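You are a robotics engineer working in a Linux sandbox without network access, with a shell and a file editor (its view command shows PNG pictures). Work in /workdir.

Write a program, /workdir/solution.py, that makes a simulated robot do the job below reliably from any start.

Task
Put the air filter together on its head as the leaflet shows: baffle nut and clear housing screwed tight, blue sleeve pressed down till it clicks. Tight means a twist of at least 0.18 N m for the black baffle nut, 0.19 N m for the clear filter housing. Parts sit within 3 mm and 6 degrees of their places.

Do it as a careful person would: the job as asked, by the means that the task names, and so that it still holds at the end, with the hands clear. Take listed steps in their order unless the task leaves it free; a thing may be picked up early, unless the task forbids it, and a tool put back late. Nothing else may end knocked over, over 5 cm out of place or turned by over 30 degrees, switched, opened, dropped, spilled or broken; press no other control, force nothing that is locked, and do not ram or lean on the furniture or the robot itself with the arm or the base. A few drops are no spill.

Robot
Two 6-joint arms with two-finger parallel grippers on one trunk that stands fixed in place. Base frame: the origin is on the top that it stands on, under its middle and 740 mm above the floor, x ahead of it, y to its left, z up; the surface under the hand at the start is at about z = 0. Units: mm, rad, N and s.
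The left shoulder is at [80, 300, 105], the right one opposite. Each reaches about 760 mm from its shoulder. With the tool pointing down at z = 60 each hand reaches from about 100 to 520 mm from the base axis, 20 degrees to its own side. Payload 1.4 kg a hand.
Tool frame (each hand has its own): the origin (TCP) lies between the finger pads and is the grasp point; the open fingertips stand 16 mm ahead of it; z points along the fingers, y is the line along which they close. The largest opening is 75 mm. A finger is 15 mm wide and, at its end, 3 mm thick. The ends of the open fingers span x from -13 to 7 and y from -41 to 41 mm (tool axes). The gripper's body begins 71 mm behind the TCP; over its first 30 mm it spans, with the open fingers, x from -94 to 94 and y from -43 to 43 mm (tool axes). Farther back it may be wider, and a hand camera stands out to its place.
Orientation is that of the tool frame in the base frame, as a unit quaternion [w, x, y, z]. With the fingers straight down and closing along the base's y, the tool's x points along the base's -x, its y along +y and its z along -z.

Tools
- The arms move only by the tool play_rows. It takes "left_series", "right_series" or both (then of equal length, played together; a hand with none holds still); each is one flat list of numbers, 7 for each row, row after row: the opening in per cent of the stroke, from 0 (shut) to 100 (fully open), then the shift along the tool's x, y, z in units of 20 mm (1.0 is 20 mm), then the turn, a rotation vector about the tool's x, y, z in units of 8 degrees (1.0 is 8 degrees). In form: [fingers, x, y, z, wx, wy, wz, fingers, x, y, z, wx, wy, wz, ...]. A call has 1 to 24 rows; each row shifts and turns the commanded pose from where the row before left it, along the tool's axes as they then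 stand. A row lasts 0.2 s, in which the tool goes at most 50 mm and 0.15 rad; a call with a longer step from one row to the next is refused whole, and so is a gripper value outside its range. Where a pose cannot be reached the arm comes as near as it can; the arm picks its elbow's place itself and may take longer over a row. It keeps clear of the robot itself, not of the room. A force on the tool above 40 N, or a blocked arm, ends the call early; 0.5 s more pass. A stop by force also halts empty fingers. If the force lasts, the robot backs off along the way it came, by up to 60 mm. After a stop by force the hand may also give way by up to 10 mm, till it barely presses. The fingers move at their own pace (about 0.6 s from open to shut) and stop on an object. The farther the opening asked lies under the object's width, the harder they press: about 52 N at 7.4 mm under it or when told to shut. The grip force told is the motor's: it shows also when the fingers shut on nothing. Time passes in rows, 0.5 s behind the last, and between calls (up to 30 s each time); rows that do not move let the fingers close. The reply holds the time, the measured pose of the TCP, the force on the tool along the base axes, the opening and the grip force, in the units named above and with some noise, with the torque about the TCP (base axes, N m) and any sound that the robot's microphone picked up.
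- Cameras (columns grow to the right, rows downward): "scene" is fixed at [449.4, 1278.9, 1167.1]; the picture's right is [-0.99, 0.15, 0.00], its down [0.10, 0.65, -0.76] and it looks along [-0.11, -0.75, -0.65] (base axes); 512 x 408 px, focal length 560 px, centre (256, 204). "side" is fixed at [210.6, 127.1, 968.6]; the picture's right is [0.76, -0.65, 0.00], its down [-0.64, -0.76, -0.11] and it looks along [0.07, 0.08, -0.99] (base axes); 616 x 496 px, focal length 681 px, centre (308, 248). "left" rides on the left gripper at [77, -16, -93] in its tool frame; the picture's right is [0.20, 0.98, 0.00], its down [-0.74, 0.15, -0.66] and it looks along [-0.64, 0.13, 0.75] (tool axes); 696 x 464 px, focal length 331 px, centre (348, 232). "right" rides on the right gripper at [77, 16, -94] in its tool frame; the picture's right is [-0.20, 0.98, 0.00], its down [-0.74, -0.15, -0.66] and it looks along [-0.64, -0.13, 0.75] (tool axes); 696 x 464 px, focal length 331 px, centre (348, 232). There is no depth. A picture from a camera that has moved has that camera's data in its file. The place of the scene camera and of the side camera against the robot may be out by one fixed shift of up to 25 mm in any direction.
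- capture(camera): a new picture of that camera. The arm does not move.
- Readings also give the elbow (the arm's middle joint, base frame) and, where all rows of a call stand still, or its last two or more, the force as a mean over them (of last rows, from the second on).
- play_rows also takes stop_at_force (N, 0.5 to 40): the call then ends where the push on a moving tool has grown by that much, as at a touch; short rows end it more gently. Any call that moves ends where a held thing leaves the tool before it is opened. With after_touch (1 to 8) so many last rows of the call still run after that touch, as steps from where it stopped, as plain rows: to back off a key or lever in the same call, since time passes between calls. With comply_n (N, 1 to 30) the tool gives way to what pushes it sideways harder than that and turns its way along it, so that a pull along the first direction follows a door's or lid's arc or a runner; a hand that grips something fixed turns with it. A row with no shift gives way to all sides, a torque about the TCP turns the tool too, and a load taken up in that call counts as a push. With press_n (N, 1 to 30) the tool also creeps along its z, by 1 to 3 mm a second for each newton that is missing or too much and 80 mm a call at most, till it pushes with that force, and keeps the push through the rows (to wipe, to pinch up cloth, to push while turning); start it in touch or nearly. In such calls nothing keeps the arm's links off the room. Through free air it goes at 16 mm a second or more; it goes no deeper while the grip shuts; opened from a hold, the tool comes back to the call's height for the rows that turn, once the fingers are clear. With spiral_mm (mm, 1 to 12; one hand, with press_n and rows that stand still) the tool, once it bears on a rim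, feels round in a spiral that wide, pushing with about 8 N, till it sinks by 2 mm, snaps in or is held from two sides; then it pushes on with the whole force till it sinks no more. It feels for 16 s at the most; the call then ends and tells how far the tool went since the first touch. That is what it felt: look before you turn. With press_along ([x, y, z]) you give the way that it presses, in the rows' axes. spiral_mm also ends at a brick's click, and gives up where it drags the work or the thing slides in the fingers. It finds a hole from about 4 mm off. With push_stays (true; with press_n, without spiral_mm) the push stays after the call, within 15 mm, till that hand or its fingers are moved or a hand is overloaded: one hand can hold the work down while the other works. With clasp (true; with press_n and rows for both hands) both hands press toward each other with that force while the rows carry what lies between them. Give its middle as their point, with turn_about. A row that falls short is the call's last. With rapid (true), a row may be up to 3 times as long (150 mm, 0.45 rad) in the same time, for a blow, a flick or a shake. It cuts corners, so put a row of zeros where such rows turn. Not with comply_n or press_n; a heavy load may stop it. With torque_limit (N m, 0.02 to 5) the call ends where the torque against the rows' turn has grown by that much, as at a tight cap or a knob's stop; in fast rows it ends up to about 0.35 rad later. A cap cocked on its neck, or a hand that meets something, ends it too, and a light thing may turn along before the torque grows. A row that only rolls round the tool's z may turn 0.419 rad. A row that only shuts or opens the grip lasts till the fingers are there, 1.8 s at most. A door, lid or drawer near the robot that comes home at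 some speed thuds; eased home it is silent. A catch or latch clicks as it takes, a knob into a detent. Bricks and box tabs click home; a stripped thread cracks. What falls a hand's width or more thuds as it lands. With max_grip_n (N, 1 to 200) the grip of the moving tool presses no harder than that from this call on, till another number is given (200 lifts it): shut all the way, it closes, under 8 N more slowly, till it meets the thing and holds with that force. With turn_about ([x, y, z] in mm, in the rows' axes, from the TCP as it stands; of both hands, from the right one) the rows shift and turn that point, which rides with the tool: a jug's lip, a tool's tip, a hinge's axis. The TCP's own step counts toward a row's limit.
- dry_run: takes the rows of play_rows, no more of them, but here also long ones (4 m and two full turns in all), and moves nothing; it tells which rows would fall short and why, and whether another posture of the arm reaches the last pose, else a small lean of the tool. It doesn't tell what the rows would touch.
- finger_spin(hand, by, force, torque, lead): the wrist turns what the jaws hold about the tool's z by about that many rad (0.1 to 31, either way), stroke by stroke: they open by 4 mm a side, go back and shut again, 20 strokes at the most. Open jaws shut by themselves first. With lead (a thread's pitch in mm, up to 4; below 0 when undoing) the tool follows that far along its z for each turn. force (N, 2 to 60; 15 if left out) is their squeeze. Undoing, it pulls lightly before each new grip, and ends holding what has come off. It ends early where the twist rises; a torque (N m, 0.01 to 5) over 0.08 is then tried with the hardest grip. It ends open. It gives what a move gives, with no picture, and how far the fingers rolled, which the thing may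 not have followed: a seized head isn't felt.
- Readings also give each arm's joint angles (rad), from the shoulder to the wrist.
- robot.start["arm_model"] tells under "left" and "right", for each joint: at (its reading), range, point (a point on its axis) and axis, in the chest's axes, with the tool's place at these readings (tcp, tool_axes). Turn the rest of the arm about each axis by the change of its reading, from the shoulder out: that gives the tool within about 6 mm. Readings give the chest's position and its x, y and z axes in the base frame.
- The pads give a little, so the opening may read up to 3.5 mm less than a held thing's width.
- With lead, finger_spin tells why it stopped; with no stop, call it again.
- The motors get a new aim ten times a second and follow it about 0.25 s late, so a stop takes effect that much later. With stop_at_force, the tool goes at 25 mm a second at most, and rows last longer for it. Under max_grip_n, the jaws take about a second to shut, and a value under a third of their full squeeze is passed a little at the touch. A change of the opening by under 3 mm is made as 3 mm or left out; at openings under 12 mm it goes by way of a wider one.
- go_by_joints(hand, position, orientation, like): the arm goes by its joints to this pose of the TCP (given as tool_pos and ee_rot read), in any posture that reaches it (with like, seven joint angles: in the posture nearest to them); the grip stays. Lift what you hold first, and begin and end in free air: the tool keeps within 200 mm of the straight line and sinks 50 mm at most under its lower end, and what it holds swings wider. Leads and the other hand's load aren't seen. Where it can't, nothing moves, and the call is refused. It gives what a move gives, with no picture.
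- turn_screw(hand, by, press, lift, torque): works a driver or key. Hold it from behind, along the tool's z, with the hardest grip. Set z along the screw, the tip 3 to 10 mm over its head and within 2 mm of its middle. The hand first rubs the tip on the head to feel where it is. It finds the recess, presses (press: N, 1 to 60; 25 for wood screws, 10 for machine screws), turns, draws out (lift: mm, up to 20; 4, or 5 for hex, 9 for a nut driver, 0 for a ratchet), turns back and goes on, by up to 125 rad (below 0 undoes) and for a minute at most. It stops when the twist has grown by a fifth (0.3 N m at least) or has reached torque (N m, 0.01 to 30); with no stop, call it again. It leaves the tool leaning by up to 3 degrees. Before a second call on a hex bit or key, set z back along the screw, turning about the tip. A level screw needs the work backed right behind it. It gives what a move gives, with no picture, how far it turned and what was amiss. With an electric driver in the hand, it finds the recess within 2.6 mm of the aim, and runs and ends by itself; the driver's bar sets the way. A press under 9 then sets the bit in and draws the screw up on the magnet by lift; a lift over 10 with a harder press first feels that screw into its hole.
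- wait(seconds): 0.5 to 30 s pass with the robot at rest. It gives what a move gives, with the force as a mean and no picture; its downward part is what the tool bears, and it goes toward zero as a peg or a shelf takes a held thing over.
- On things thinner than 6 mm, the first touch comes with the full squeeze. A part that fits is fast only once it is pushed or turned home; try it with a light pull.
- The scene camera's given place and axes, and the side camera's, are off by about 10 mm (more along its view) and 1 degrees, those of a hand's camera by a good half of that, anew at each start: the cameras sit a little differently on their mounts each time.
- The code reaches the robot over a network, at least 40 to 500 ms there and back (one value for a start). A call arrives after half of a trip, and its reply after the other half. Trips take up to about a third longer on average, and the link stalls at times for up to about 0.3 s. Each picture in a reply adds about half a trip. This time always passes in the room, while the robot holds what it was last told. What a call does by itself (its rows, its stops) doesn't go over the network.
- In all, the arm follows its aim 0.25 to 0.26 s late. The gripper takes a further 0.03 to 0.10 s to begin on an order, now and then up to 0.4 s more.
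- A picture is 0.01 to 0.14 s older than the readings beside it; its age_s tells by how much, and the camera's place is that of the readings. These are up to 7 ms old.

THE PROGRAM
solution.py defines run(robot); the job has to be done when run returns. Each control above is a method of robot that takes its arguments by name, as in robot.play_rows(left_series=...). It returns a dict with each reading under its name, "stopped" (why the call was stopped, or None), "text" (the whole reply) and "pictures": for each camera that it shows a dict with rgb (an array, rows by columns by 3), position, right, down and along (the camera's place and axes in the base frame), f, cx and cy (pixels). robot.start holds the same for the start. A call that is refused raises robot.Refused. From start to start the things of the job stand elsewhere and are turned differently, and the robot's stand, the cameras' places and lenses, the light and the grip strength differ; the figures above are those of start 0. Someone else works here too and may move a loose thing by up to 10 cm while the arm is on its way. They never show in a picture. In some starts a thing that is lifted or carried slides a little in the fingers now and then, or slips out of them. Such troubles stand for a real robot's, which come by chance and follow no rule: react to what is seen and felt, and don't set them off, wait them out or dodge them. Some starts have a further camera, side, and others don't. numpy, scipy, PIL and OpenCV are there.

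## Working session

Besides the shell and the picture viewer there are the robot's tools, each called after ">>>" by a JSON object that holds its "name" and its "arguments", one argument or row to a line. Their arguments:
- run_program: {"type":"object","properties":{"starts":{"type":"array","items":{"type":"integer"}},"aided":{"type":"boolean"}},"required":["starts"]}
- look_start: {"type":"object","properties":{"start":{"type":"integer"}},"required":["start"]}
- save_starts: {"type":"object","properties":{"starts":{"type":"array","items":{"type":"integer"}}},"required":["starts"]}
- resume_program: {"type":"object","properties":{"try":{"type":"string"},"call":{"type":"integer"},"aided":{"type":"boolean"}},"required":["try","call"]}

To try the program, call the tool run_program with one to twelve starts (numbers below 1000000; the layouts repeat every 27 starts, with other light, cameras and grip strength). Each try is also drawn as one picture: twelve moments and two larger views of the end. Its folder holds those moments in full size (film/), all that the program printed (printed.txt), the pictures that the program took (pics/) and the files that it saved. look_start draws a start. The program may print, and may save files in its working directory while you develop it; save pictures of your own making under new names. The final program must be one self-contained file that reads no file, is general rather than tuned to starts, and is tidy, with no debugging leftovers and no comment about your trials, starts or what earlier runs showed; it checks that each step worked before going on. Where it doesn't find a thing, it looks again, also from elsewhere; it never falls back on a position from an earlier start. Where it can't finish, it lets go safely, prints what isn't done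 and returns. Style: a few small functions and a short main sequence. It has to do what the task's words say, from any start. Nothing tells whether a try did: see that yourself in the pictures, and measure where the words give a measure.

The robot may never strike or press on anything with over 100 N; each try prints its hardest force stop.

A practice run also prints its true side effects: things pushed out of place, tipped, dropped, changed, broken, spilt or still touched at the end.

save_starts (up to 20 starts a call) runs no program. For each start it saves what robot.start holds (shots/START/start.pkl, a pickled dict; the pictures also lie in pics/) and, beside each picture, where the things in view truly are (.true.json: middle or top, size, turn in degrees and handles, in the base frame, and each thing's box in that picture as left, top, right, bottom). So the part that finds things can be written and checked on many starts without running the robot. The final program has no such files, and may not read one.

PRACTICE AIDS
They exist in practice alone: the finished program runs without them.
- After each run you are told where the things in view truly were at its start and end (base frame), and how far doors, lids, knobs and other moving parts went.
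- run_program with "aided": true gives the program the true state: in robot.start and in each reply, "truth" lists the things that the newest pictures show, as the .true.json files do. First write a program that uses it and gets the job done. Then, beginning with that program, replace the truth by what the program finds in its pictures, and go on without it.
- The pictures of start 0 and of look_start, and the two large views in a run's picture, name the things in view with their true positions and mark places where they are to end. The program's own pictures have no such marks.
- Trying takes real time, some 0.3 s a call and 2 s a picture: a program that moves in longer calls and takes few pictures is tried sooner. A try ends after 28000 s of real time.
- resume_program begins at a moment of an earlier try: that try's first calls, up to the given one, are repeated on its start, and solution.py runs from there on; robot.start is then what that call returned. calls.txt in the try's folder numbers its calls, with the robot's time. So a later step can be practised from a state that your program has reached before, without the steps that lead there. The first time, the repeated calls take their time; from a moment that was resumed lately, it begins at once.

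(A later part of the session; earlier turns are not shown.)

>>> {"name": "run_program", "arguments": {
  "starts": [270,271,272,273,274,275,276,277,278,279,280,281],
  "aided": true
}}

```text
start 270: the program ran to its end; ended at 610 s after 310 calls; force stops 0; side effects: none; picture: runs/028_start270/film.png
truly, at the start (base frame, mm): white swirl ring middle [380.0, 115.0, 5.0], turned 38.0 degrees; bronze filter element middle [316.0, 58.0, 16.0], turned -77.0 degrees; black baffle nut middle [367.0, 257.0, 6.0], turned -124.0 degrees; clear filter housing middle [206.0, -4.0, 23.0], turned 88.0 degrees; blue guard sleeve middle [154.0, 212.0, 31.0], turned 130.0 degrees; filter leaflet middle [473.0, -27.0, 133.0], turned -140.0 degrees; green pane middle [666.0, 571.0, 21.0], turned -135.0 degrees
truly, at the end (base frame, mm): white swirl ring middle [252.0, 123.0, 71.0], turned 34.0 degrees; bronze filter element middle [252.0, 123.0, 92.0], turned -91.0 degrees; black baffle nut middle [252.0, 122.0, 114.0], turned 45.0 degrees; clear filter housing middle [252.0, 122.0, 106.0], turned 97.0 degrees; blue guard sleeve middle [252.0, 122.0, 87.0], turned 108.0 degrees; filter leaflet middle [473.0, -27.0, 133.0], turned -140.0 degrees

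start 271: the program ran to its end; ended at 627 s after 360 calls; force stops 0; side effects: none; picture: runs/028_start271/film.png
truly, at the start (base frame, mm): white swirl ring middle [243.0, -1.0, 5.0], turned -14.0 degrees; bronze filter element middle [287.0, 235.0, 16.0], turned 0.0 degrees; black baffle nut middle [392.0, 68.0, 6.0], turned 62.0 degrees; clear filter housing middle [379.0, -158.0, 23.0], turned 74.0 degrees; blue guard sleeve middle [115.0, 80.0, 31.0], turned -169.0 degrees; filter leaflet middle [567.0, -15.0, 133.0], turned -84.0 degrees
truly, at the end (base frame, mm): white swirl ring middle [292.0, 115.0, 71.0], turned 19.0 degrees; bronze filter element middle [292.0, 115.0, 92.0], turned -31.0 degrees; black baffle nut middle [292.0, 115.0, 114.0], turned -142.0 degrees; clear filter housing middle [292.0, 115.0, 106.0], turned 7.0 degrees; blue guard sleeve middle [292.0, 115.0, 87.0], turned -151.0 degrees; filter leaflet middle [567.0, -15.0, 133.0], turned -84.0 degrees
swirl ring: it has been moved
swirl ring: it is no longer in its place

start 272: the program ran to its end; ended at 610 s after 343 calls; force stops 0; side effects: none; picture: runs/028_start272/film.png
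truly, at the start (base frame, mm): white swirl ring middle [237.0, 203.0, 5.0], turned -84.0 degrees; bronze filter element middle [173.0, 161.0, 16.0], turned 62.0 degrees; black baffle nut middle [381.0, 247.0, 6.0], turned 5.0 degrees; clear filter housing middle [238.0, -44.0, 23.0], turned 152.0 degrees; blue guard sleeve middle [616.0, 246.0, 31.0], turned -116.0 degrees; filter leaflet middle [476.0, -99.0, 133.0], turned -143.0 degrees; green pane middle [737.0, 571.0, 21.0], turned -135.0 degrees
truly, at the end (base frame, mm): white swirl ring middle [323.0, 123.0, 71.0], turned -135.0 degrees; bronze filter element middle [323.0, 123.0, 92.0], turned 48.0 degrees; black baffle nut middle [323.0, 122.0, 114.0], turned 178.0 degrees; clear filter housing middle [323.0, 122.0, 106.0], turned 54.0 degrees; blue guard sleeve middle [323.0, 122.0, 87.0], turned -154.0 degrees; filter leaflet middle [476.0, -99.0, 133.0], turned -143.0 degrees
swirl ring: it slipped out of the fingers

start 273: the program ran to its end; ended at 605 s after 328 calls; force stops 0; side effects: none; picture: runs/028_start273/film.png
truly, at the start (base frame, mm): white swirl ring middle [560.0, 381.0, 5.0], turned 166.0 degrees; bronze filter element middle [255.0, -129.0, 16.0], turned 67.0 degrees; black baffle nut middle [236.0, 301.0, 6.0], turned 148.0 degrees; clear filter housing middle [234.0, 169.0, 23.0], turned 154.0 degrees; blue guard sleeve middle [400.0, 44.0, 31.0], turned 19.0 degrees; filter leaflet middle [619.0, -14.0, 133.0], turned -143.0 degrees
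truly, at the end (base frame, mm): white swirl ring middle [358.0, 158.0, 71.0], turned 123.0 degrees; bronze filter element middle [358.0, 158.0, 92.0], turned 100.0 degrees; black baffle nut middle [359.0, 158.0, 114.0], turned -138.0 degrees; clear filter housing middle [359.0, 158.0, 106.0], turned 72.0 degrees; blue guard sleeve middle [359.0, 158.0, 87.0], turned 25.0 degrees; filter leaflet middle [619.0, -14.0, 133.0], turned -143.0 degrees
baffle nut: it slipped out of the fingers

start 274: the program ran to its end; ended at 600 s after 316 calls; force stops 0; side effects: none; picture: runs/028_start274/film.png
truly, at the start (base frame, mm): white swirl ring middle [198.0, 98.0, 5.0], turned 122.0 degrees; bronze filter element middle [430.0, 59.0, 16.0], turned -104.0 degrees; black baffle nut middle [555.0, 453.0, 6.0], turned -112.0 degrees; clear filter housing middle [194.0, -35.0, 23.0], turned -14.0 degrees; blue guard sleeve middle [247.0, 217.0, 31.0], turned 134.0 degrees; filter leaflet middle [584.0, -23.0, 133.0], turned -133.0 degrees
truly, at the end (base frame, mm): white swirl ring middle [359.0, 157.0, 71.0], turned 153.0 degrees; bronze filter element middle [359.0, 158.0, 92.0], turned -95.0 degrees; black baffle nut middle [359.0, 158.0, 114.0], turned 52.0 degrees; clear filter housing middle [359.0, 158.0, 106.0], turned 68.0 degrees; blue guard sleeve middle [359.0, 158.0, 87.0], turned 108.0 degrees; filter leaflet middle [584.0, -23.0, 133.0], turned -133.0 degrees

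start 275: the program ran to its end; ended at 651 s after 321 calls; force stops 0; side effects: none; picture: runs/028_start275/film.png
truly, at the start (base frame, mm): white swirl ring middle [352.0, -72.0, 5.0], turned -132.0 degrees; bronze filter element middle [60.0, -63.0, 16.0], turned -178.0 degrees; black baffle nut middle [243.0, 160.0, 6.0], turned -31.0 degrees; clear filter housing middle [264.0, -113.0, 23.0], turned -54.0 degrees; blue guard sleeve middle [358.0, 182.0, 31.0], turned -86.0 degrees; filter leaflet middle [529.0, -112.0, 133.0], turned -133.0 degrees; green pane middle [666.0, 501.0, 21.0], turned -135.0 degrees; white pane middle [725.0, 560.0, 21.0], turned -135.0 degrees
truly, at the end (base frame, mm): white swirl ring middle [253.0, 51.0, 71.0], turned -76.0 degrees; bronze filter element middle [252.0, 52.0, 92.0], turned 23.0 degrees; black baffle nut middle [252.0, 52.0, 114.0], turned -180.0 degrees; clear filter housing middle [252.0, 52.0, 106.0], turned 14.0 degrees; blue guard sleeve middle [252.0, 52.0, 87.0], turned -114.0 degrees; filter leaflet middle [529.0, -112.0, 133.0], turned -133.0 degrees

start 276: the program ran to its end; ended at 578 s after 340 calls; force stops 0; side effects: none; picture: runs/028_start276/film.png
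truly, at the start (base frame, mm): white swirl ring middle [300.0, 233.0, 5.0], turned 139.0 degrees; bronze filter element middle [333.0, 281.0, 16.0], turned 113.0 degrees; black baffle nut middle [514.0, 319.0, 6.0], turned -82.0 degrees; clear filter housing middle [107.0, -87.0, 23.0], turned -31.0 degrees; blue guard sleeve middle [409.0, 342.0, 31.0], turned -46.0 degrees; filter leaflet middle [502.0, -85.0, 133.0], turned -135.0 degrees
truly, at the end (base frame, mm): white swirl ring middle [359.0, 158.0, 71.0], turned 114.0 degrees; bronze filter element middle [359.0, 158.0, 92.0], turned 153.0 degrees; black baffle nut middle [359.0, 158.0, 114.0], turned 79.0 degrees; clear filter housing middle [359.0, 158.0, 106.0], turned 79.0 degrees; blue guard sleeve middle [359.0, 158.0, 87.0], turned -84.0 degrees; filter leaflet middle [502.0, -85.0, 133.0], turned -135.0 degrees
filter element: it has been moved
filter element: it is no longer in its place

start 277: the program ran to its end; ended at 649 s after 334 calls; force stops 0; side effects: none; picture: runs/028_start277/film.png
truly, at the start (base frame, mm): white swirl ring middle [456.0, 318.0, 5.0], turned 28.0 degrees; bronze filter element middle [427.0, 23.0, 16.0], turned -108.0 degrees; black baffle nut middle [481.0, 235.0, 6.0], turned -106.0 degrees; clear filter housing middle [239.0, 225.0, 23.0], turned 26.0 degrees; blue guard sleeve middle [302.0, 4.0, 31.0], turned 65.0 degrees; filter leaflet middle [589.0, -13.0, 133.0], turned -135.0 degrees
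truly, at the end (base frame, mm): white swirl ring middle [358.0, 158.0, 71.0], turned -1.0 degrees; bronze filter element middle [359.0, 158.0, 92.0], turned -99.0 degrees; black baffle nut middle [359.0, 158.0, 114.0], turned 139.0 degrees; clear filter housing middle [359.0, 158.0, 106.0], turned 36.0 degrees; blue guard sleeve middle [359.0, 158.0, 87.0], turned 87.0 degrees; filter leaflet middle [589.0, -13.0, 133.0], turned -135.0 degrees
baffle nut: it has been moved
baffle nut: it is no longer in its place

start 278: the program ran to its end; ended at 589 s after 352 calls; force stops 1, the hardest at 40 N; side effects: none; picture: runs/028_start278/film.png
truly, at the start (base frame, mm): white swirl ring middle [449.0, 278.0, 5.0], turned 40.0 degrees; bronze filter element middle [182.0, 130.0, 16.0], turned 97.0 degrees; black baffle nut middle [316.0, 223.0, 6.0], turned 167.0 degrees; clear filter housing middle [269.0, -77.0, 23.0], turned -132.0 degrees; blue guard sleeve middle [427.0, 201.0, 31.0], turned -48.0 degrees; filter leaflet middle [498.0, -155.0, 133.0], turned -131.0 degrees; green pane middle [701.0, 536.0, 21.0], turned -135.0 degrees
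truly, at the end (base frame, mm): white swirl ring middle [288.0, 87.0, 71.0], turned -36.0 degrees; bronze filter element middle [288.0, 87.0, 92.0], turned 117.0 degrees; black baffle nut middle [288.0, 87.0, 114.0], turned -50.0 degrees; clear filter housing middle [288.0, 87.0, 106.0], turned -4.0 degrees; blue guard sleeve middle [288.0, 87.0, 87.0], turned -103.0 degrees; filter leaflet middle [498.0, -155.0, 133.0], turned -131.0 degrees
baffle nut: the hand met something
guard sleeve: it is no longer in its place

start 279: the program ran to its end; ended at 591 s after 320 calls; force stops 0; side effects: none; picture: runs/028_start279/film.png
truly, at the start (base frame, mm): white swirl ring middle [297.0, 253.0, 5.0], turned -27.0 degrees; bronze filter element middle [293.0, 33.0, 16.0], turned -116.0 degrees; black baffle nut middle [439.0, 99.0, 6.0], turned -151.0 degrees; clear filter housing middle [194.0, 147.0, 23.0], turned 22.0 degrees; blue guard sleeve middle [391.0, 308.0, 31.0], turned 138.0 degrees; filter leaflet middle [547.0, -36.0, 133.0], turned -130.0 degrees
truly, at the end (base frame, mm): white swirl ring middle [359.0, 157.0, 71.0], turned -42.0 degrees; bronze filter element middle [359.0, 158.0, 92.0], turned -95.0 degrees; black baffle nut middle [359.0, 158.0, 114.0], turned 44.0 degrees; clear filter housing middle [359.0, 158.0, 106.0], turned 39.0 degrees; blue guard sleeve middle [359.0, 158.0, 87.0], turned 111.0 degrees; filter leaflet middle [547.0, -36.0, 133.0], turned -130.0 degrees

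start 280: the program ran to its end; ended at 817 s after 418 calls; force stops 0; side effects: none; picture: runs/028_start280/film.png
truly, at the start (base frame, mm): white swirl ring middle [365.0, 379.0, 5.0], turned 59.0 degrees; bronze filter element middle [272.0, 2.0, 16.0], turned -164.0 degrees; black baffle nut middle [355.0, 66.0, 6.0], turned -16.0 degrees; clear filter housing middle [393.0, 160.0, 23.0], turned 146.0 degrees; blue guard sleeve middle [539.0, 288.0, 31.0], turned 85.0 degrees; filter leaflet middle [470.0, -84.0, 133.0], turned -136.0 degrees
truly, at the end (base frame, mm): white swirl ring middle [288.0, 158.0, 71.0], turned 37.0 degrees; bronze filter element middle [288.0, 158.0, 92.0], turned -146.0 degrees; black baffle nut middle [288.0, 158.0, 114.0], turned -122.0 degrees; clear filter housing middle [288.0, 158.0, 106.0], turned 43.0 degrees; blue guard sleeve middle [288.0, 158.0, 87.0], turned 46.0 degrees; filter leaflet middle [470.0, -84.0, 133.0], turned -136.0 degrees
swirl ring: it has been moved
swirl ring: it is no longer in its place
filter element: it did not go on
filter element: it did not go on
filter element: it did not go on
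filter element: it did not go on
filter housing: it stands elsewhere

start 281: the program ran to its end; ended at 577 s after 328 calls; force stops 0; side effects: none; picture: runs/028_start281/film.png
truly, at the start (base frame, mm): white swirl ring middle [513.0, 229.0, 5.0], turned -168.0 degrees; bronze filter element middle [164.0, 246.0, 16.0], turned -148.0 degrees; black baffle nut middle [304.0, 242.0, 6.0], turned -123.0 degrees; clear filter housing middle [251.0, -61.0, 23.0], turned -151.0 degrees; blue guard sleeve middle [213.0, 122.0, 31.0], turned 34.0 degrees; filter leaflet middle [547.0, -67.0, 133.0], turned -139.0 degrees
truly, at the end (base frame, mm): white swirl ring middle [359.0, 158.0, 71.0], turned 178.0 degrees; bronze filter element middle [359.0, 157.0, 92.0], turned 173.0 degrees; black baffle nut middle [359.0, 158.0, 114.0], turned 99.0 degrees; clear filter housing middle [359.0, 158.0, 106.0], turned 3.0 degrees; blue guard sleeve middle [359.0, 158.0, 87.0], turned 43.0 degrees; filter leaflet middle [547.0, -67.0, 133.0], turned -139.0 degrees
```

```bash
cd /workdir; for s in 272 273; do grep -B5 -A26 "slipped" runs/028_start$s/log.txt | grep -v "^travel" | cut -c1-210; grep NOW runs/028_start$s/log.txt | head -5; grep TRUTH runs/028_start$s/log.txt | awk '{print $6,$7}' | sort | uniq -c; done;  grep -B14 -A8 "met something" runs/028_start278/log.txt | cut -c1-230
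```

```text
  measure swirl ring share 0.73 [-0.25  0.5  -0.75  0.1   0.18 -0.03] chi 1
#36 t=68 l play_r1  [237.6 200.2  18.4]  F -0.3 0.5 1.9 M -0.04 0.05 0.01 op 50.8 0.1  
#37 t=70 l play_r1 max_grip_n=45 [237.5 200.7  17.7]  F -1.2 0.6 0.1 M 0.0 0.01 0.01 op 32.8 42.0  
#38 t=71 l play_r1  [237.7 200.1  26.8]  F 0.9 -0.2 -3.0 M -0.05 -0.03 -0.04 op 32.8 42.0  
#39 t=72 l play_r4  [230.9 204.4  93.4]  F 0.1 -0.2 -0.3 M -0.04 0.01 0.0 op 1.7 0.0 stopped in row 4 (left hand): the held thing left the tool; the commanded pose is now the measured one {'stopped in row 4 (le
TROUBLE swirl ring it slipped out of the fingers
#40 t=74 l play_r4  [286.6 146.  152.7]  F -2.7 1.4 -2.6 M 0.05 0.05 0.06 op 0.0 40.6  
  measure filter head share 0.69 [-3.11  0.53 -0.26 -0.18  0.54 -0.16] chi 3
INSPECT swirl ring 0.23 [  0.02   0.01 111.9    0.02  -0.04  -0.  ]
INSPECT swirl ring 0.24 [ -2.51  -2.4  109.02   1.45  -3.18  -0.  ]
#42 t=77 l play_r11  [158.5 205.5 175.8]  F 0.0 -0.7 0.8 M 0.01 -0.1 -0.03 op 0.0 41.2  
  sight swirl ring 0.78 [222.17 215.4   -3.57] 1.0
  measure swirl ring share 0.91 [-1.41 -0.39 -0.55  0.03  0.13 -0.01] chi 0
   at swirl ring [221.53 214.83   5.  ]
PLAN swirl ring -3.6 tilt 22 
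#44 t=79 l play_r1 max_grip_n=60 [158.5 204.3 176.4]  F 1.3 0.9 1.5 M -0.02 -0.02 -0.01 op 51.2 0.1  
#45 t=81 l play_r7  [183.5 216.5  97. ]  F 2.0 -1.3 2.3 M 0.02 0.04 0.02 op 51.2 0.1  
  confirm 0.94 [225.51 214.49  -1.81]
  measure swirl ring share 0.91 [-0.95  0.07 -0.77  0.07  0.17 -0.04] chi 0
   at swirl ring [225.5  214.21   5.  ]
#47 t=83 l play_r4  [213.9 215.5  44.4]  F -0.3 -1.2 2.7 M 0.06 0.04 0.04 op 51.2 0.0  
#48 t=84 l play_r1  [211.7 212.6  44.7]  F 1.1 0.4 0.3 M -0.04 0.03 -0.05 op 51.2 0.1  
#49 t=84 l play_r1  [210.6 213.8  44.2]  F 0.0 0.7 -2.0 M -0.03 -0.03 -0.02 op 51.2 0.0  
  measure swirl ring share 0.79 [-0.61  0.25 -0.37  0.    0.1  -0.02] chi 0
#51 t=86 l play_r2  [219.7 216.   27. ]  F -0.3 -1.2 1.1 M 0.03 0.05 0.09 op 51.2 0.1  
#52 t=87 l play_r1  [218.7 214.7  26.2]  F 0.4 -0.5 2.1 M 0.02 0.03 0.02 op 51.2 0.0  
  measure swirl ring share 0.72 [ 0.03  0.16 -0.18  0.01  0.04 -0.01] chi 0
#54 t=88 l play_r1  [221.5 214.3  19.1]  F -3.9 2.1 4.9 M -0.13 0.04 0.01 op 51.0 0.1  
#55 t=89 l play_r1 max_grip_n=45 [222.1 213.9  19. ]  F -0.3 -0.7 5.3 M 0.03 0.04 0.04 op 32.8 41.7  
    NOW white swirl ring [323.0, 123.0, 71.0] tilt 0
    NOW bronze filter element [323.0, 123.0, 92.0] tilt 0
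    NOW black baffle nut [323.0, 122.0, 118.0] tilt 0
    NOW black baffle nut [323.0, 122.0, 117.0] tilt 0
    NOW black baffle nut [323.0, 122.0, 116.0] tilt 0
      1 103.] tilt
      1 111.] tilt
      3 115.] tilt
      1 118.] tilt
      6 119.] tilt
      1 122.] tilt
      1 123.] tilt
      1 124.] tilt
      2 126.] tilt
      1 127.] tilt
      1 128.] tilt
      2 130.] tilt
      3 131.] tilt
      2 132.] tilt
      1 134.] tilt
      4 137.] tilt
      1 140.] tilt
      2 141.] tilt
      1 142.] tilt
      2 145.] tilt
      1 146.] tilt
      1 147.] tilt
      1 150.] tilt
      1 153.] tilt
      1 156.] tilt
      1 157.] tilt
      1 161.] tilt
      1 163.] tilt
      1 165.] tilt
      1 168.] tilt
      1 171.] tilt
      1 172.] tilt
      1 176.] tilt
      1 177.] tilt
      3 182.] tilt
      1 186.] tilt
      1 191.] tilt
      1 194.] tilt
      3 196.] tilt
      2 200.] tilt
      2 88.] tilt
      1 92.] tilt
      1 96.] tilt
  measure baffle nut share 0.64 [ 1.58  0.03 -0.46 -0.07 -0.03 -0.  ] chi 2
  measure baffle nut share 0.72 [ 3.01  0.18 -1.92  0.02 -1.3   0.  ] chi 1
  SLID [ 2.98  0.12 -1.89  0.   -0.02  0.  ]
#99 t=143 l play_r9  [302.1 244.7 162.7]  F 0.1 0.4 -2.3 M 0.0 -0.01 0.04 op 2.0 0.1 stopped in row 4 (left hand): the held thing left the tool; the commanded pose is now the measured one {'heard': 'thud', 'sto
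TROUBLE baffle nut it slipped out of the fingers
#100 t=144 l play_r3  [333.9 174.1 195.4]  F -3.3 1.9 -2.6 M 0.02 -0.04 -0.04 op 0.0 42.5  
  measure filter head share 0.84 [-2.33  0.33 -0.88  0.11  0.34 -0.16] chi 1
INSPECT baffle nut 0.24 [  0.08   0.04 111.32  -0.11   0.02   0.  ]
INSPECT baffle nut 0.30 [  2.82   2.8  104.76   1.93  -9.36   0.02]
#102 t=146 l play_r4  [248.4 229.  172.8]  F 3.1 -0.7 3.3 M -0.05 -0.02 -0.07 op 0.0 43.5  
  sight baffle nut 0.51 [277.35 265.39   4.57] 1.0
#104 t=148 l play_r2  [293.3 278.5 168.6]  F -3.9 0.4 -3.0 M -0.04 0.04 -0.05 op 0.0 43.0  
  sight baffle nut 0.49 [278.41 267.98   0.09] 1.0
  measure baffle nut share 0.57 [ 2.14  0.72  0.22 -0.03 -0.05 -0.  ] chi 0
   at baffle nut [279.21 266.26   6.  ]
PLAN baffle nut -2.8 tilt 22 
#106 t=150 l play_r1 max_grip_n=60 [294.1 278.9 168.2]  F -2.9 -1.0 -2.7 M -0.04 0.02 0.03 op 49.8 0.1  
#107 t=151 l play_r3  [248.3 250.8  97.4]  F 1.9 -1.3 1.5 M -0.05 0.09 0.02 op 49.8 0.1  
  confirm 0.54 [275.63 265.08   3.39]
  measure baffle nut share 0.43 [ 2.97  1.15 -0.03  0.03  0.03 -0.  ] chi 0
   at baffle nut [278.71 266.11   6.  ]
#109 t=153 l play_r4  [266.4 262.   44. ]  F -1.1 -0.3 -0.4 M -0.02 -0.04 0.01 op 49.8 0.0  
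#110 t=154 l play_r1  [266.1 260.4  43.8]  F -2.1 1.6 -1.1 M 0.02 0.0 0.06 op 49.8 0.0  
  measure baffle nut share 0.42 [-3.35 -1.4  -0.25 -0.09  0.2  -0.05] chi 2
#112 t=155 l play_r2  [269.5 262.7  27. ]  F -0.7 -1.0 1.2 M 0.02 0.02 0.06 op 49.8 0.0  
#113 t=156 l play_r1  [270.5 261.9  25. ]  F 1.1 -1.2 1.8 M 0.04 0.0 0.06 op 49.8 0.1  
  measure baffle nut share 0.42 [-0.84  0.16 -0.04  0.03  0.03  0.01] chi 0
    NOW white swirl ring [358.0, 158.0, 71.0] tilt 0
    NOW bronze filter element [358.0, 158.0, 92.0] tilt 0
    NOW black baffle nut [358.0, 158.0, 118.0] tilt 180
    NOW black baffle nut [359.0, 158.0, 118.0] tilt 180
    NOW black baffle nut [358.0, 158.0, 118.0] tilt 180
      1 103.] tilt
      1 111.] tilt
      1 113.] tilt
      1 115.] tilt
      1 117.] tilt
      1 118.] tilt
      4 119.] tilt
      2 120.] tilt
      2 122.] tilt
      2 123.] tilt
      1 126.] tilt
      2 127.] tilt
      1 128.] tilt
      1 129.] tilt
      1 130.] tilt
      1 132.] tilt
      1 134.] tilt
      2 135.] tilt
      1 136.] tilt
      2 138.] tilt
      3 141.] tilt
      2 142.] tilt
      2 144.] tilt
      1 147.] tilt
      1 148.] tilt
      2 152.] tilt
      1 157.] tilt
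      1 158.] tilt
      1 162.] tilt
      1 163.] tilt
      2 167.] tilt
      2 173.] tilt
      2 177.] tilt
      3 182.] tilt
      2 183.] tilt
      1 189.] tilt
      1 193.] tilt
      3 197.] tilt
      2 199.] tilt
      1 88.] tilt
      1 94.] tilt
travel left [ 0.28 -0.04  1.94  1.12  1.58  0.07] 2 short 0
#90 t=129 l play_r6  [300.  229.2 103.7]  F -2.5 1.9 -1.2 M 0.01 -0.02 -0.04 op 49.0 0.0  
  confirm 0.81 [305.32 223.46   3.84]
  measure baffle nut share 0.76 [ 0.78 -0.11  1.99 -0.13 -0.6   0.01] chi 3
   at baffle nut [303.23 224.02   6.  ]
#92 t=131 l play_r4  [298.7 225.9  49.6]  F 0.9 0.4 2.0 M 0.08 0.02 -0.04 op 49.0 0.1  
#93 t=132 l play_r1  [299.8 224.7  45.8]  F -0.3 1.1 1.1 M 0.02 0.02 -0.06 op 49.0 0.0  
  measure baffle nut share 0.68 [ 2.18 -0.78  0.32 -0.06 -0.18 -0.  ] chi 1
#95 t=133 l play_r2  [302.  223.1  27.1]  F 0.3 0.9 4.1 M 0.08 -0.1 0.04 op 49.0 0.1  
#96 t=134 l play_r1  [302.7 224.5  26.3]  F 0.7 -1.4 6.8 M 0.24 -0.3 0.05 op 49.0 0.1  
  measure baffle nut share 0.62 [ 0.76  0.86 -0.26  0.19 -0.01  0.02] chi 1
#98 t=135 l play_r1  [302.4 225.3  24.2]  F -6.8 -4.6 23.7 M 0.8 -1.25 0.04 op 48.5 0.1  
#99 t=136 l play_r1  [301.8 225.7  20.9]  F -10.5 -3.8 28.9 M 0.94 -1.72 0.01 op 48.5 0.2  
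#100 t=137 l play_r1  [307.9 222.7  16.6]  F 2.3 -1.5 8.1 M 0.22 0.1 -0.06 op 49.0 0.1 stopped in row 1 (left hand): the force on the tool passed its limit at 40 N (the readings are from after the  {'stops so far': '1, the hardest
TROUBLE baffle nut the hand met something
PLAN baffle nut -2.6 tilt 7 
#101 t=138 l play_r1 max_grip_n=60 [307.9 222.7  16.6]  F 2.4 -1.9 9.0 M 0.17 0.09 0.0 op 49.0 0.0  {'stops so far': '1, the hardest at 40 N'}
travel left [ 0.29 -0.05  1.95  1.13  1.61  0.29] 2 short 0
#102 t=139 l play_r3  [294.2 221.5  97.9]  F -0.3 0.2 -3.3 M -0.06 -0.01 -0.04 op 49.0 0.1  {'stops so far': '1, the hardest at 40 N'}
  confirm 0.78 [305.87 224.19   2.78]
  measure baffle nut share 0.71 [ 0.71 -0.08  1.3  -0.06 -0.37  0.01] chi 1
   at baffle nut [304.8  224.44   6.  ]
#104 t=141 l play_r4  [301.  226.6  50.6]  F 0.5 0.3 2.7 M 0.0 0.04 -0.02 op 49.0 0.1  {'stops so far': '1, the hardest at 40 N'}
```

```bash
cd /workdir; W=190 tools/lg runs/028_start280 "PLAN filter element" | grep -v "^travel" | head -90
```

```text
runs/028_start280
PLAN filter element -2.4 tilt 0 
#74 t=116 l p1 max_grip_n=60 [224.9 161.2 156.1] F 2.0 -3.4 2.2 M 0.07 0.03 0.08 op 43.8 0.1 
#75 t=118 l p6 [231.8 1.7 111.7] F -2.2 4.9 -1.3 M -0.05 -0.05 0.0 op 43.8 0.0 
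 confirm 0.90 [235.97 -1.97 2.01]
 m element share 0.90 [0.06 0.04 1.5 -0.48 -0.13 0.01] chi 1
 at filter element [235.62 -0.06 16.]
#77 t=120 l p4 [234. 2.4 58.6] F -1.7 2.4 0.9 M 0.01 0.02 -0.06 op 43.8 0.0 
#78 t=121 l p1 [233.7 1.4 55.8] F -3.9 5.9 -0.4 M 0.04 -0.08 -0.01 op 43.8 0.0 
#79 t=122 l p1 [234.6 1.1 54.1] F 1.0 -1.5 0.9 M -0.01 0.03 0.04 op 43.8 0.0 
 m element share 0.89 [-0.39 -0.86 1.39 -0.38 -0.15 0.01] chi 2
#81 t=123 l p2 [233.5 1.4 39.7] F 1.2 -1.0 1.7 M 0.05 0.01 -0.04 op 43.8 0.0 
#82 t=124 l p1 [233.9 2. 35.1] F 0.2 -0.1 1.5 M 0.03 0.0 -0.05 op 43.8 0.0 
 m element share 0.87 [-0.09 0.02 -0.15 -0.16 -0.01 0.01] chi 0
#84 t=125 l p1 [233.5 3.2 27.2] F -1.6 1.8 0.7 M -0.01 -0.01 0.06 op 43.8 0.1 
#85 t=126 l p1 [235.1 1.5 27.8] F -2.9 3.4 -0.9 M 0.01 0.0 -0.01 op 43.8 0.0 
#86 t=128 l p1 max_grip_n=45 [234.6 2.2 27.] F 0.7 -1.0 -0.3 M 0.01 -0.04 0.0 op 24.3 40.2 
#87 t=128 l p1 [233.6 3.6 35.] F -0.1 -0.2 -3.8 M -0.05 0.0 0.03 op 24.3 40.1 
#88 t=130 l p4 [236.1 0.2 114.7] F -2.8 3.7 -3.3 M -0.04 -0.01 0.02 op 24.3 40.4 
 m element share 0.83 [0.55 0.4 0.62 -0. -0.38 0.] chi 1
#90 t=132 l p6 [249.9 156.5 152.9] rel [-2.3 1.2 126.4] F 3.5 -3.5 1.4 M 0.04 -0.03 0.02 op 24.3 40.4 
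 TRUTH middle [-3. 0. 142.] tilt 1 believed [-2.5 -0.8 142.4] tilt 0.5 lower face [-2.5 -0.7 126.4]
 TRUTH middle [-3. 1. 142.] tilt 1 believed [-2.5 -0.8 142.4] tilt 0.5 lower face [-2.5 -0.7 126.4]
 m element share 0.81 [0.08 0.03 -0.01 -0.01 -0.05 -0.] chi 0
 m head share 0.74 [-1.19 -1.83 0.68 -0.38 0.18 -0.12] chi 1
align miss [-1.48 2.27 125.73]
#92 t=133 l p1 [250.6 159.4 150.4] rel [0.2 2.8 123.8] F -2.0 1.2 -3.4 M 0.01 -0.05 0.0 op 24.3 40.4 
 TRUTH middle [-2. 1. 140.] tilt 1 believed [-1.7 2. 139.8] tilt 0.3 lower face [-1.8 2.1 123.8]
#93 t=134 l p1 [252.7 158.5 151.1] rel [1. 0.6 124.5] F -2.5 2.0 -2.3 M 0.02 -0.05 0.04 op 24.3 40.3 
 TRUTH middle [0. 0. 141.] tilt 0 believed [0.3 1.1 140.5] tilt 0.3 lower face [0.3 1.1 124.5]
#94 t=135 l p1 [251.9 157.3 150.9] rel [-0.5 0.2 124.3] F 1.9 -0.3 0.0 M 0.0 -0.04 0.02 op 24.3 40.9 
 TRUTH middle [0. 0. 141.] tilt 0 believed [-0.4 -0.1 140.3] tilt 0.2 lower face [-0.5 -0.1 124.3]
 TRUTH middle [0. 0. 141.] tilt 0 believed [-0.4 -0.1 140.3] tilt 0.2 lower face [-0.5 -0.1 124.3]
 m element share 0.82 [0.01 0.03 0.02 0.01 -0.01 0.] chi 0
 m head share 0.76 [-0.79 0.86 -0.11 0.07 0.05 -0.1] chi 1
align miss [0.1 -0.37 124.45]
CHECKPOINT over_element call 95
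#96 t=136 l p1 [251.7 157.9 146.4] rel [-0. 0.9 119.9] F 0.3 -0.6 0.1 M 0.01 0.0 -0.07 op 24.3 40.1 
 TRUTH middle [-2. 1. 136.] tilt 1 believed [-0.5 0.6 135.9] tilt 0.4 lower face [-0.6 0.6 119.9]
#97 t=137 l p1 [250.2 158. 140.8] rel [-1.1 2.1 114.3] F 3.2 -2.0 1.4 M 0.01 0.01 0.01 op 24.3 40.6 
 TRUTH middle [-3. 1. 130.] tilt 1 believed [-2.1 0.7 130.3] tilt 0.5 lower face [-2.2 0.8 114.3]
#98 t=138 l p1 [251.4 157.3 136.8] rel [-0.7 0.6 110.3] F 1.1 -0.2 0.4 M 0.01 0.02 -0.04 op 24.3 40.3 
 TRUTH middle [-2. 0. 126.] tilt 1 believed [-0.8 -0.1 126.3] tilt 0.3 lower face [-0.9 -0. 110.3]
#99 t=139 l p1 [251.2 157.8 135.] rel [-0.3 1.1 108.5] F 4.0 -2.3 1.0 M -0.03 0.02 0.02 op 24.3 40.3 
 TRUTH middle [-2. 1. 124.] tilt 1 believed [-1. 0.5 124.5] tilt 0.3 lower face [-1. 0.6 108.5]
#100 t=142 l p14 press_n=4 [250.7 158.5 133.1] rel [-0.1 1.8 106.6] F 1.6 -0.6 8.1 M 0.04 0.08 0.04 op 24.3 40.5 
 TRUTH middle [-2. 1. 123.] tilt 0 believed [-1.4 1.2 122.6] tilt 0.3 lower face [-1.3 1.3 106.6]
#101 t=146 l p14 press_n=4 [250.7 158.6 133.2] rel [-0. 1.9 106.7] F -2.3 1.5 2.1 M 0.0 0.0 0.03 op 24.3 40.2 
 TRUTH middle [-2. 1. 123.] tilt 0 believed [-1.4 1.3 122.7] tilt 0.3 lower face [-1.3 1.3 106.7]
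#102 t=163 l p2 press_n=5 spiral_mm=4 [251.8 157.7 132.8] rel [0.1 1.2 106.2] F -0.7 1.6 4.3 M 0.05 0.1 0.03 op 24.3 40.4 {'the left tool went since the first touch': [0.7, 0.3, 0.3]}
 TRUTH middle [-2. 2. 123.] tilt 2 believed [-0.5 0.6 122.2] tilt 1.7 lower face [-0.8 1. 106.2]
#103 t=166 l p14 press_n=4 [251.8 157.4 132.8] rel [0. 1. 106.3] F -1.9 2.8 3.2 M 0.04 0.11 0.01 op 24.3 40.5 
 TRUTH middle [-2. 2. 123.] tilt 2 believed [-0.5 0.3 122.3] tilt 1.7 lower face [-0.7 0.8 106.3]
TROUBLE filter element it did not go on
#104 t=168 l p3 [257.7 152.9 148.6] rel [1.2 -7.2 122.1] F -3.4 2.2 -3.3 M 0.01 -0.1 0.01 op 24.3 40.6 
 TRUTH middle [5. -4. 138.] tilt 1 believed [5.7 -4.4 138.1] tilt 0.6 lower face [5.8 -4.4 122.1]
#105 t=168 l p1 [252.1 156.1 152.9] rel [-0.9 -0.8 126.4] F 1.7 -2.5 1.2 M 0.03 -0.05 0.02 op 24.3 39.9 
 TRUTH middle [-1. -1. 142.] tilt 1 believed [-0.1 -1.2 142.4] tilt 0.3 lower face [-0.1 -1.2 126.4]
 TRUTH middle [-1. -1. 142.] tilt 1 believed [-0.1 -1.2 142.4] tilt 0.3 lower face [-0.1 -1.2 126.4]
 m element share 0.84 [-0.02 0.01 0.05 0.02 -0. 0.] chi 0
 m head share 0.75 [0.16 0.06 0.47 -0.12 -0.01 0.08] chi 1
align miss [-0.99 -0.9 125.97]
CHECKPOINT over_element call 106
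#107 t=170 l p1 [248.8 159.2 147.7] rel [-1.3 4. 121.2] F 3.5 -4.7 1.1 M 0.02 -0.02 0.04 op 24.3 40.1 
 TRUTH middle [-5. 2. 137.] tilt 1 believed [-3.5 1.9 137.2] tilt 0.7 lower face [-3.7 2. 121.2]
#108 t=171 l p2 [251.8 158.1 144.8] rel [0.1 1. 118.2] F -2.1 1.2 -0.7 M -0.02 0.01 0.01 op 24.3 40.6 
 TRUTH middle [-2. 1. 135.] tilt 1 believed [-0.5 0.8 134.2] tilt 0.5 lower face [-0.6 0.8 118.2]
#109 t=172 l p1 [252.2 156.9 139.] rel [-0.4 -0.3 112.4] F 3.8 -1.4 1.3 M 0.01 0.02 0.01 op 24.3 40.6 
 TRUTH middle [-1. 0. 129.] tilt 1 believed [-0. -0.5 128.4] tilt 0.3 lower face [-0.1 -0.5 112.4]
#110 t=173 l p1 [251.5 158. 136.6] rel [-0.2 1. 110.] F 2.9 -2.7 1.0 M 0.02 0.03 -0.03 op 24.3 41.0 
 TRUTH middle [-2. 1. 126.] tilt 1 believed [-0.7 0.6 126.] tilt 0.4 lower face [-0.8 0.6 110.]
#111 t=174 l p1 [251.1 158.7 135.] rel [0.2 1.8 108.5] F 3.7 -2.2 1.7 M -0.01 0.04 -0.03 op 24.3 40.3 
 TRUTH middle [-2. 2. 124.] tilt 1 believed [-1.1 1.4 124.5] tilt 0.3 lower face [-1.1 1.4 108.5]
#112 t=177 l p14 press_n=4 [250.6 158.9 133.3] rel [0. 2.2 106.8] F 1.1 0.2 3.0 M -0.02 0.06 -0.05 op 24.3 40.1 
 TRUTH middle [-2. 2. 123.] tilt 0 believed [-1.6 1.5 122.8] tilt 0.3 lower face [-1.5 1.6 106.8]
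#113 t=180 l p14 press_n=4 [250.5 158.7 133.2] rel [-0.2 2.1 106.7] F 2.2 -1.2 7.6 M 0.04 0.12 0.01 op 24.3 40.2 
 TRUTH middle [-2. 2. 123.] tilt 0 believed [-1.7 1.4 122.7] tilt 0.3 lower face [-1.6 1.4 106.7]
#114 t=197 l p2 press_n=5 spiral_mm=4 [251.9 160.3 132.6] rel [1.5 2.7 106.1] F -2.3 1.9 6.8 M 0.02 0.07 -0.07 op 24.3 40.9 {'the left tool went since the first touch': [0.7, 0.6, 0.1]}
 TRUTH middle [-2. 3. 123.] tilt 1 believed [-0.5 2.9 122.1] tilt 1.0 lower face [-0.8 3. 106.1]
#115 t=201 l p14 press_n=4 [251.8 159.9 132.7] rel [1.2 2.5 106.2] F -1.9 1.8 5.0 M -0.04 0.1 0.01 op 24.3 40.1 
 TRUTH middle [-2. 3. 123.] tilt 1 believed [-0.6 2.6 122.2] tilt 1.1 lower face [-0.9 2.6 106.2]
TROUBLE filter element it did not go on
#116 t=202 l p3 [255.9 157.5 150.6] rel [2.7 -2.5 124.1] F -3.5 2.2 -3.3 M -0.03 0.0 -0.01 op 24.3 40.5 
 TRUTH middle [4. 1. 140.] tilt 0 believed [3.7 0.1 140.1] tilt 0.2 lower face [3.7 0.1 124.1]
#117 t=203 l p1 [252.1 157.6 153.9] rel [0. 0.3 127.4] F 3.1 -1.7 0.7 M -0.03 -0.02 0.0 op 24.3 40.9 
 TRUTH middle [0. 1. 143.] tilt 1 believed [-0.1 0.2 143.4] tilt 0.2 lower face [-0.2 0.3 127.4]
 TRUTH middle [0. 1. 143.] tilt 1 believed [-0.1 0.2 143.4] tilt 0.2 lower face [-0.2 0.3 127.4]
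 m element share 0.84 [0.03 0.03 -0.01 0. -0.03 0.] chi 0
 m head share 0.76 [-0.6 -0.2 0.57 -0.14 -0.03 -0.12] chi 1
align miss [0.51 0.3 126.84]
```

```bash
cd /workdir; grep "sight guard\|at guard" runs/028_start278/log.txt; ls runs/028_start273/fits/*nut.pkl | head -20; cat /tmp/v2.py; cat /tmp/v1.py
```

```text
  sight guard sleeve 0.80 [417.89 202.2   -0.05] 1.0
  sight guard sleeve 0.74 [417.6  200.74   1.46] 1.0
  sight guard sleeve 0.51 [419.67 196.55   1.45] 1.0
  sight guard sleeve 0.52 [414.95 200.92   2.32] 1.0
  sight guard sleeve 0.15 [-144.68  -15.51    1.76] 1.0
   at guard sleeve [418.68 202.36  31.  ]
  sight guard sleeve 0.69 [404.31 241.01  -1.4 ] 1.0
   at guard sleeve [401.94 240.16  31.  ]
   at guard sleeve [401.44 240.18  31.  ]
runs/028_start273/fits/025_008_nut.pkl
runs/028_start273/fits/088_037_nut.pkl
runs/028_start273/fits/088_sight_nut.pkl
runs/028_start273/fits/091_038_nut.pkl
runs/028_start273/fits/093_039_nut.pkl
runs/028_start273/fits/098_040_nut.pkl
runs/028_start273/fits/098_041_nut.pkl
runs/028_start273/fits/101_043_nut.pkl
runs/028_start273/fits/101_044_nut.pkl
runs/028_start273/fits/103_sight_nut.pkl
runs/028_start273/fits/105_045_nut.pkl
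runs/028_start273/fits/105_sight_nut.pkl
runs/028_start273/fits/108_046_nut.pkl
runs/028_start273/fits/108_sight_nut.pkl
runs/028_start273/fits/111_047_nut.pkl
runs/028_start273/fits/114_048_nut.pkl
runs/028_start273/fits/119_049_nut.pkl
runs/028_start273/fits/119_050_nut.pkl
runs/028_start273/fits/121_051_nut.pkl
runs/028_start273/fits/121_052_nut.pkl
exec(open('/tmp/v1.py').read().split("if __name__")[0])
thing={p.name.split()[-1]:p for p in (*PARTS,FIXTURE)}
fs=sys.argv[3:]
ims=[];names=[]
for f in fs:
    t=thing[f[:-4].split('_')[-1]]
    ims+=[crop(f,t,float(sys.argv[2]),True),crop(f,t,float(sys.argv[2]))]; names+=[f.split('/')[1][:14]+' '+f.split('/')[-1][:-4]]*2
sheet(ims,'view/s.png',int(sys.argv[1]),1.0,names)
exec(open('/workdir/tools/lib.py').read())
def crop(f,thing,k=3,raw=False,pad=14):
    v,d=loadfit(f); T=d['pose']; uv=v.project(T,thing.hull)
    box=tuple(int(x) for x in (*np.maximum(uv.min(0)-pad,0),*np.minimum(uv.max(0)+pad,(696,464))))
    k=max(1,int(round(k*200/max(box[2]-box[0],box[3]-box[1]))))
    return draw(v,[] if raw else [(T,thing.outline(v.eye(T)))],box,k,0.7)
if __name__=='__main__':
    thing={p.name.split()[-1]:p for p in (*PARTS,FIXTURE)}
    sheet([crop(f,thing[f[:-4].split('_')[-1]],float(sys.argv[2])) for f in sys.argv[3:]],'view/s.png',int(sys.argv[1]),1.0,[f.split('/')[1][:14]+' '+f.split('/')[-1][:-4] for f in sys.argv[3:]])
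```

```bash
cd /workdir; d=runs/028_start273/fits; python3 /tmp/v2.py 4 1.7 $d/088_037_nut.pkl $d/093_039_nut.pkl $d/108_046_nut.pkl $d/114_048_nut.pkl $d/098_041_nut.pkl $d/119_050_nut.pkl; ls runs/028_start272/fits/*ring.pkl runs/028_start272/fits/*sleeve.pkl
```

```text
runs/028_start272/fits/025_006_sleeve.pkl
runs/028_start272/fits/025_010_ring.pkl
runs/028_start272/fits/028_011_ring.pkl
runs/028_start272/fits/028_sight_ring.pkl
runs/028_start272/fits/032_012_ring.pkl
runs/028_start272/fits/035_013_ring.pkl
runs/028_start272/fits/041_015_ring.pkl
runs/028_start272/fits/041_016_ring.pkl
runs/028_start272/fits/043_017_ring.pkl
runs/028_start272/fits/043_sight_ring.pkl
runs/028_start272/fits/046_018_ring.pkl
runs/028_start272/fits/046_sight_ring.pkl
runs/028_start272/fits/050_019_ring.pkl
runs/028_start272/fits/053_020_ring.pkl
runs/028_start272/fits/058_021_ring.pkl
runs/028_start272/fits/058_022_ring.pkl
runs/028_start272/fits/060_023_ring.pkl
runs/028_start272/fits/060_024_ring.pkl
runs/028_start272/fits/063_026_ring.pkl
runs/028_start272/fits/063_027_ring.pkl
runs/028_start272/fits/074_030_ring.pkl
runs/028_start272/fits/287_071_sleeve.pkl
runs/028_start272/fits/287_sight_sleeve.pkl
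runs/028_start272/fits/291_072_sleeve.pkl
runs/028_start272/fits/294_073_sleeve.pkl
runs/028_start272/fits/299_074_sleeve.pkl
runs/028_start272/fits/299_075_sleeve.pkl
runs/028_start272/fits/301_076_sleeve.pkl
runs/028_start272/fits/301_077_sleeve.pkl
runs/028_start272/fits/305_079_sleeve.pkl
runs/028_start272/fits/305_080_sleeve.pkl
runs/028_start272/fits/328_083_sleeve.pkl
runs/028_start272/fits/342_086_sleeve.pkl
```

View /workdir/view/s.png

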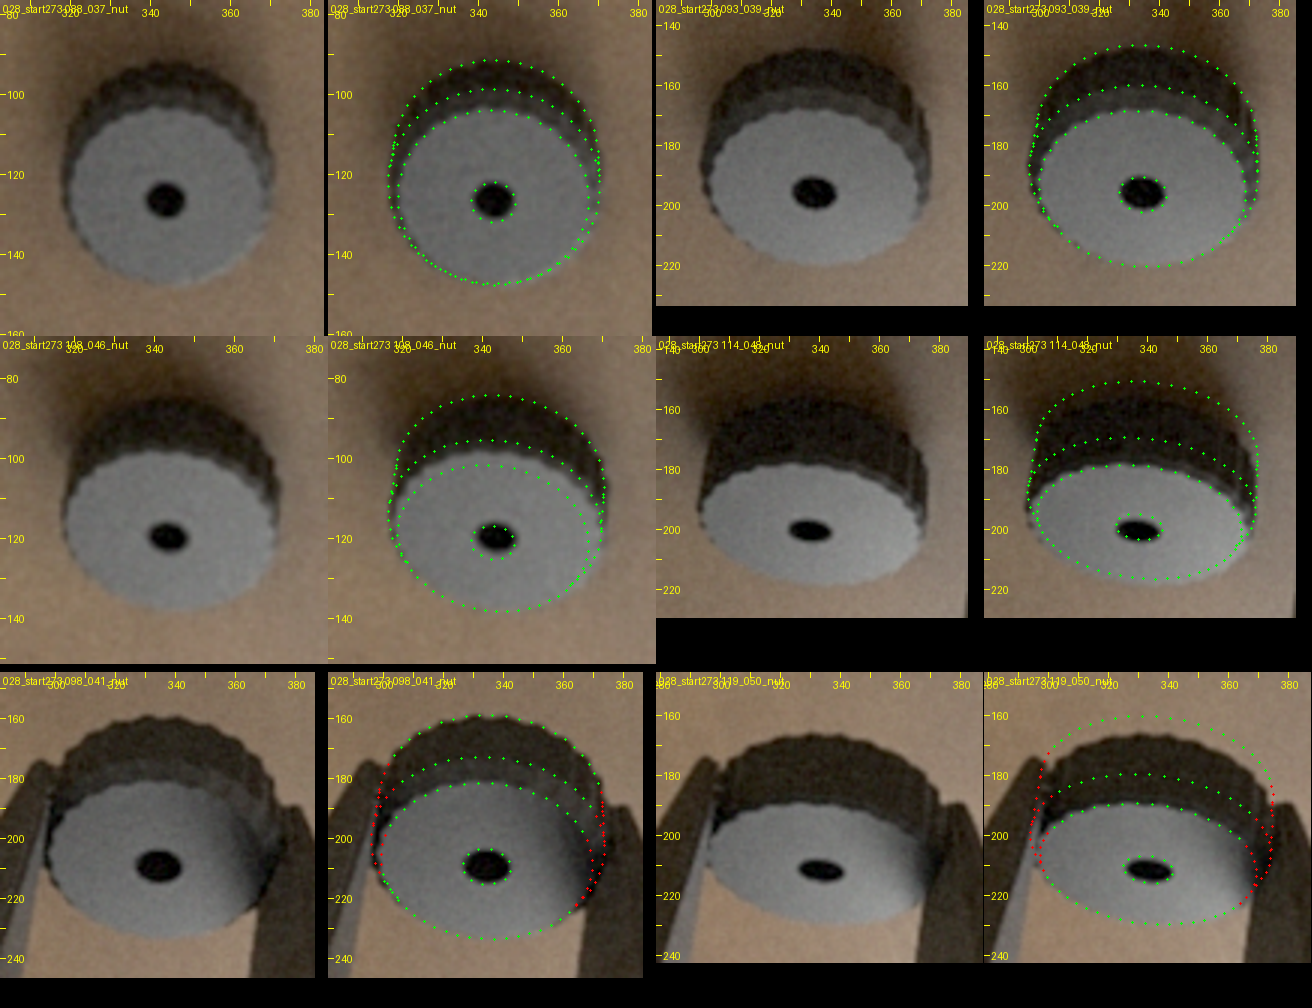

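```bash
cd /workdir; d=runs/028_start272/fits; e=runs/028_start279/fits; python3 /tmp/v2.py 4 1.7 $d/028_011_ring.pkl $d/035_013_ring.pkl $d/058_021_ring.pkl $(ls $e/*ring.pkl | sed -n 5p) $d/287_071_sleeve.pkl $d/342_086_sleeve.pkl
```

```text
(no output)
```

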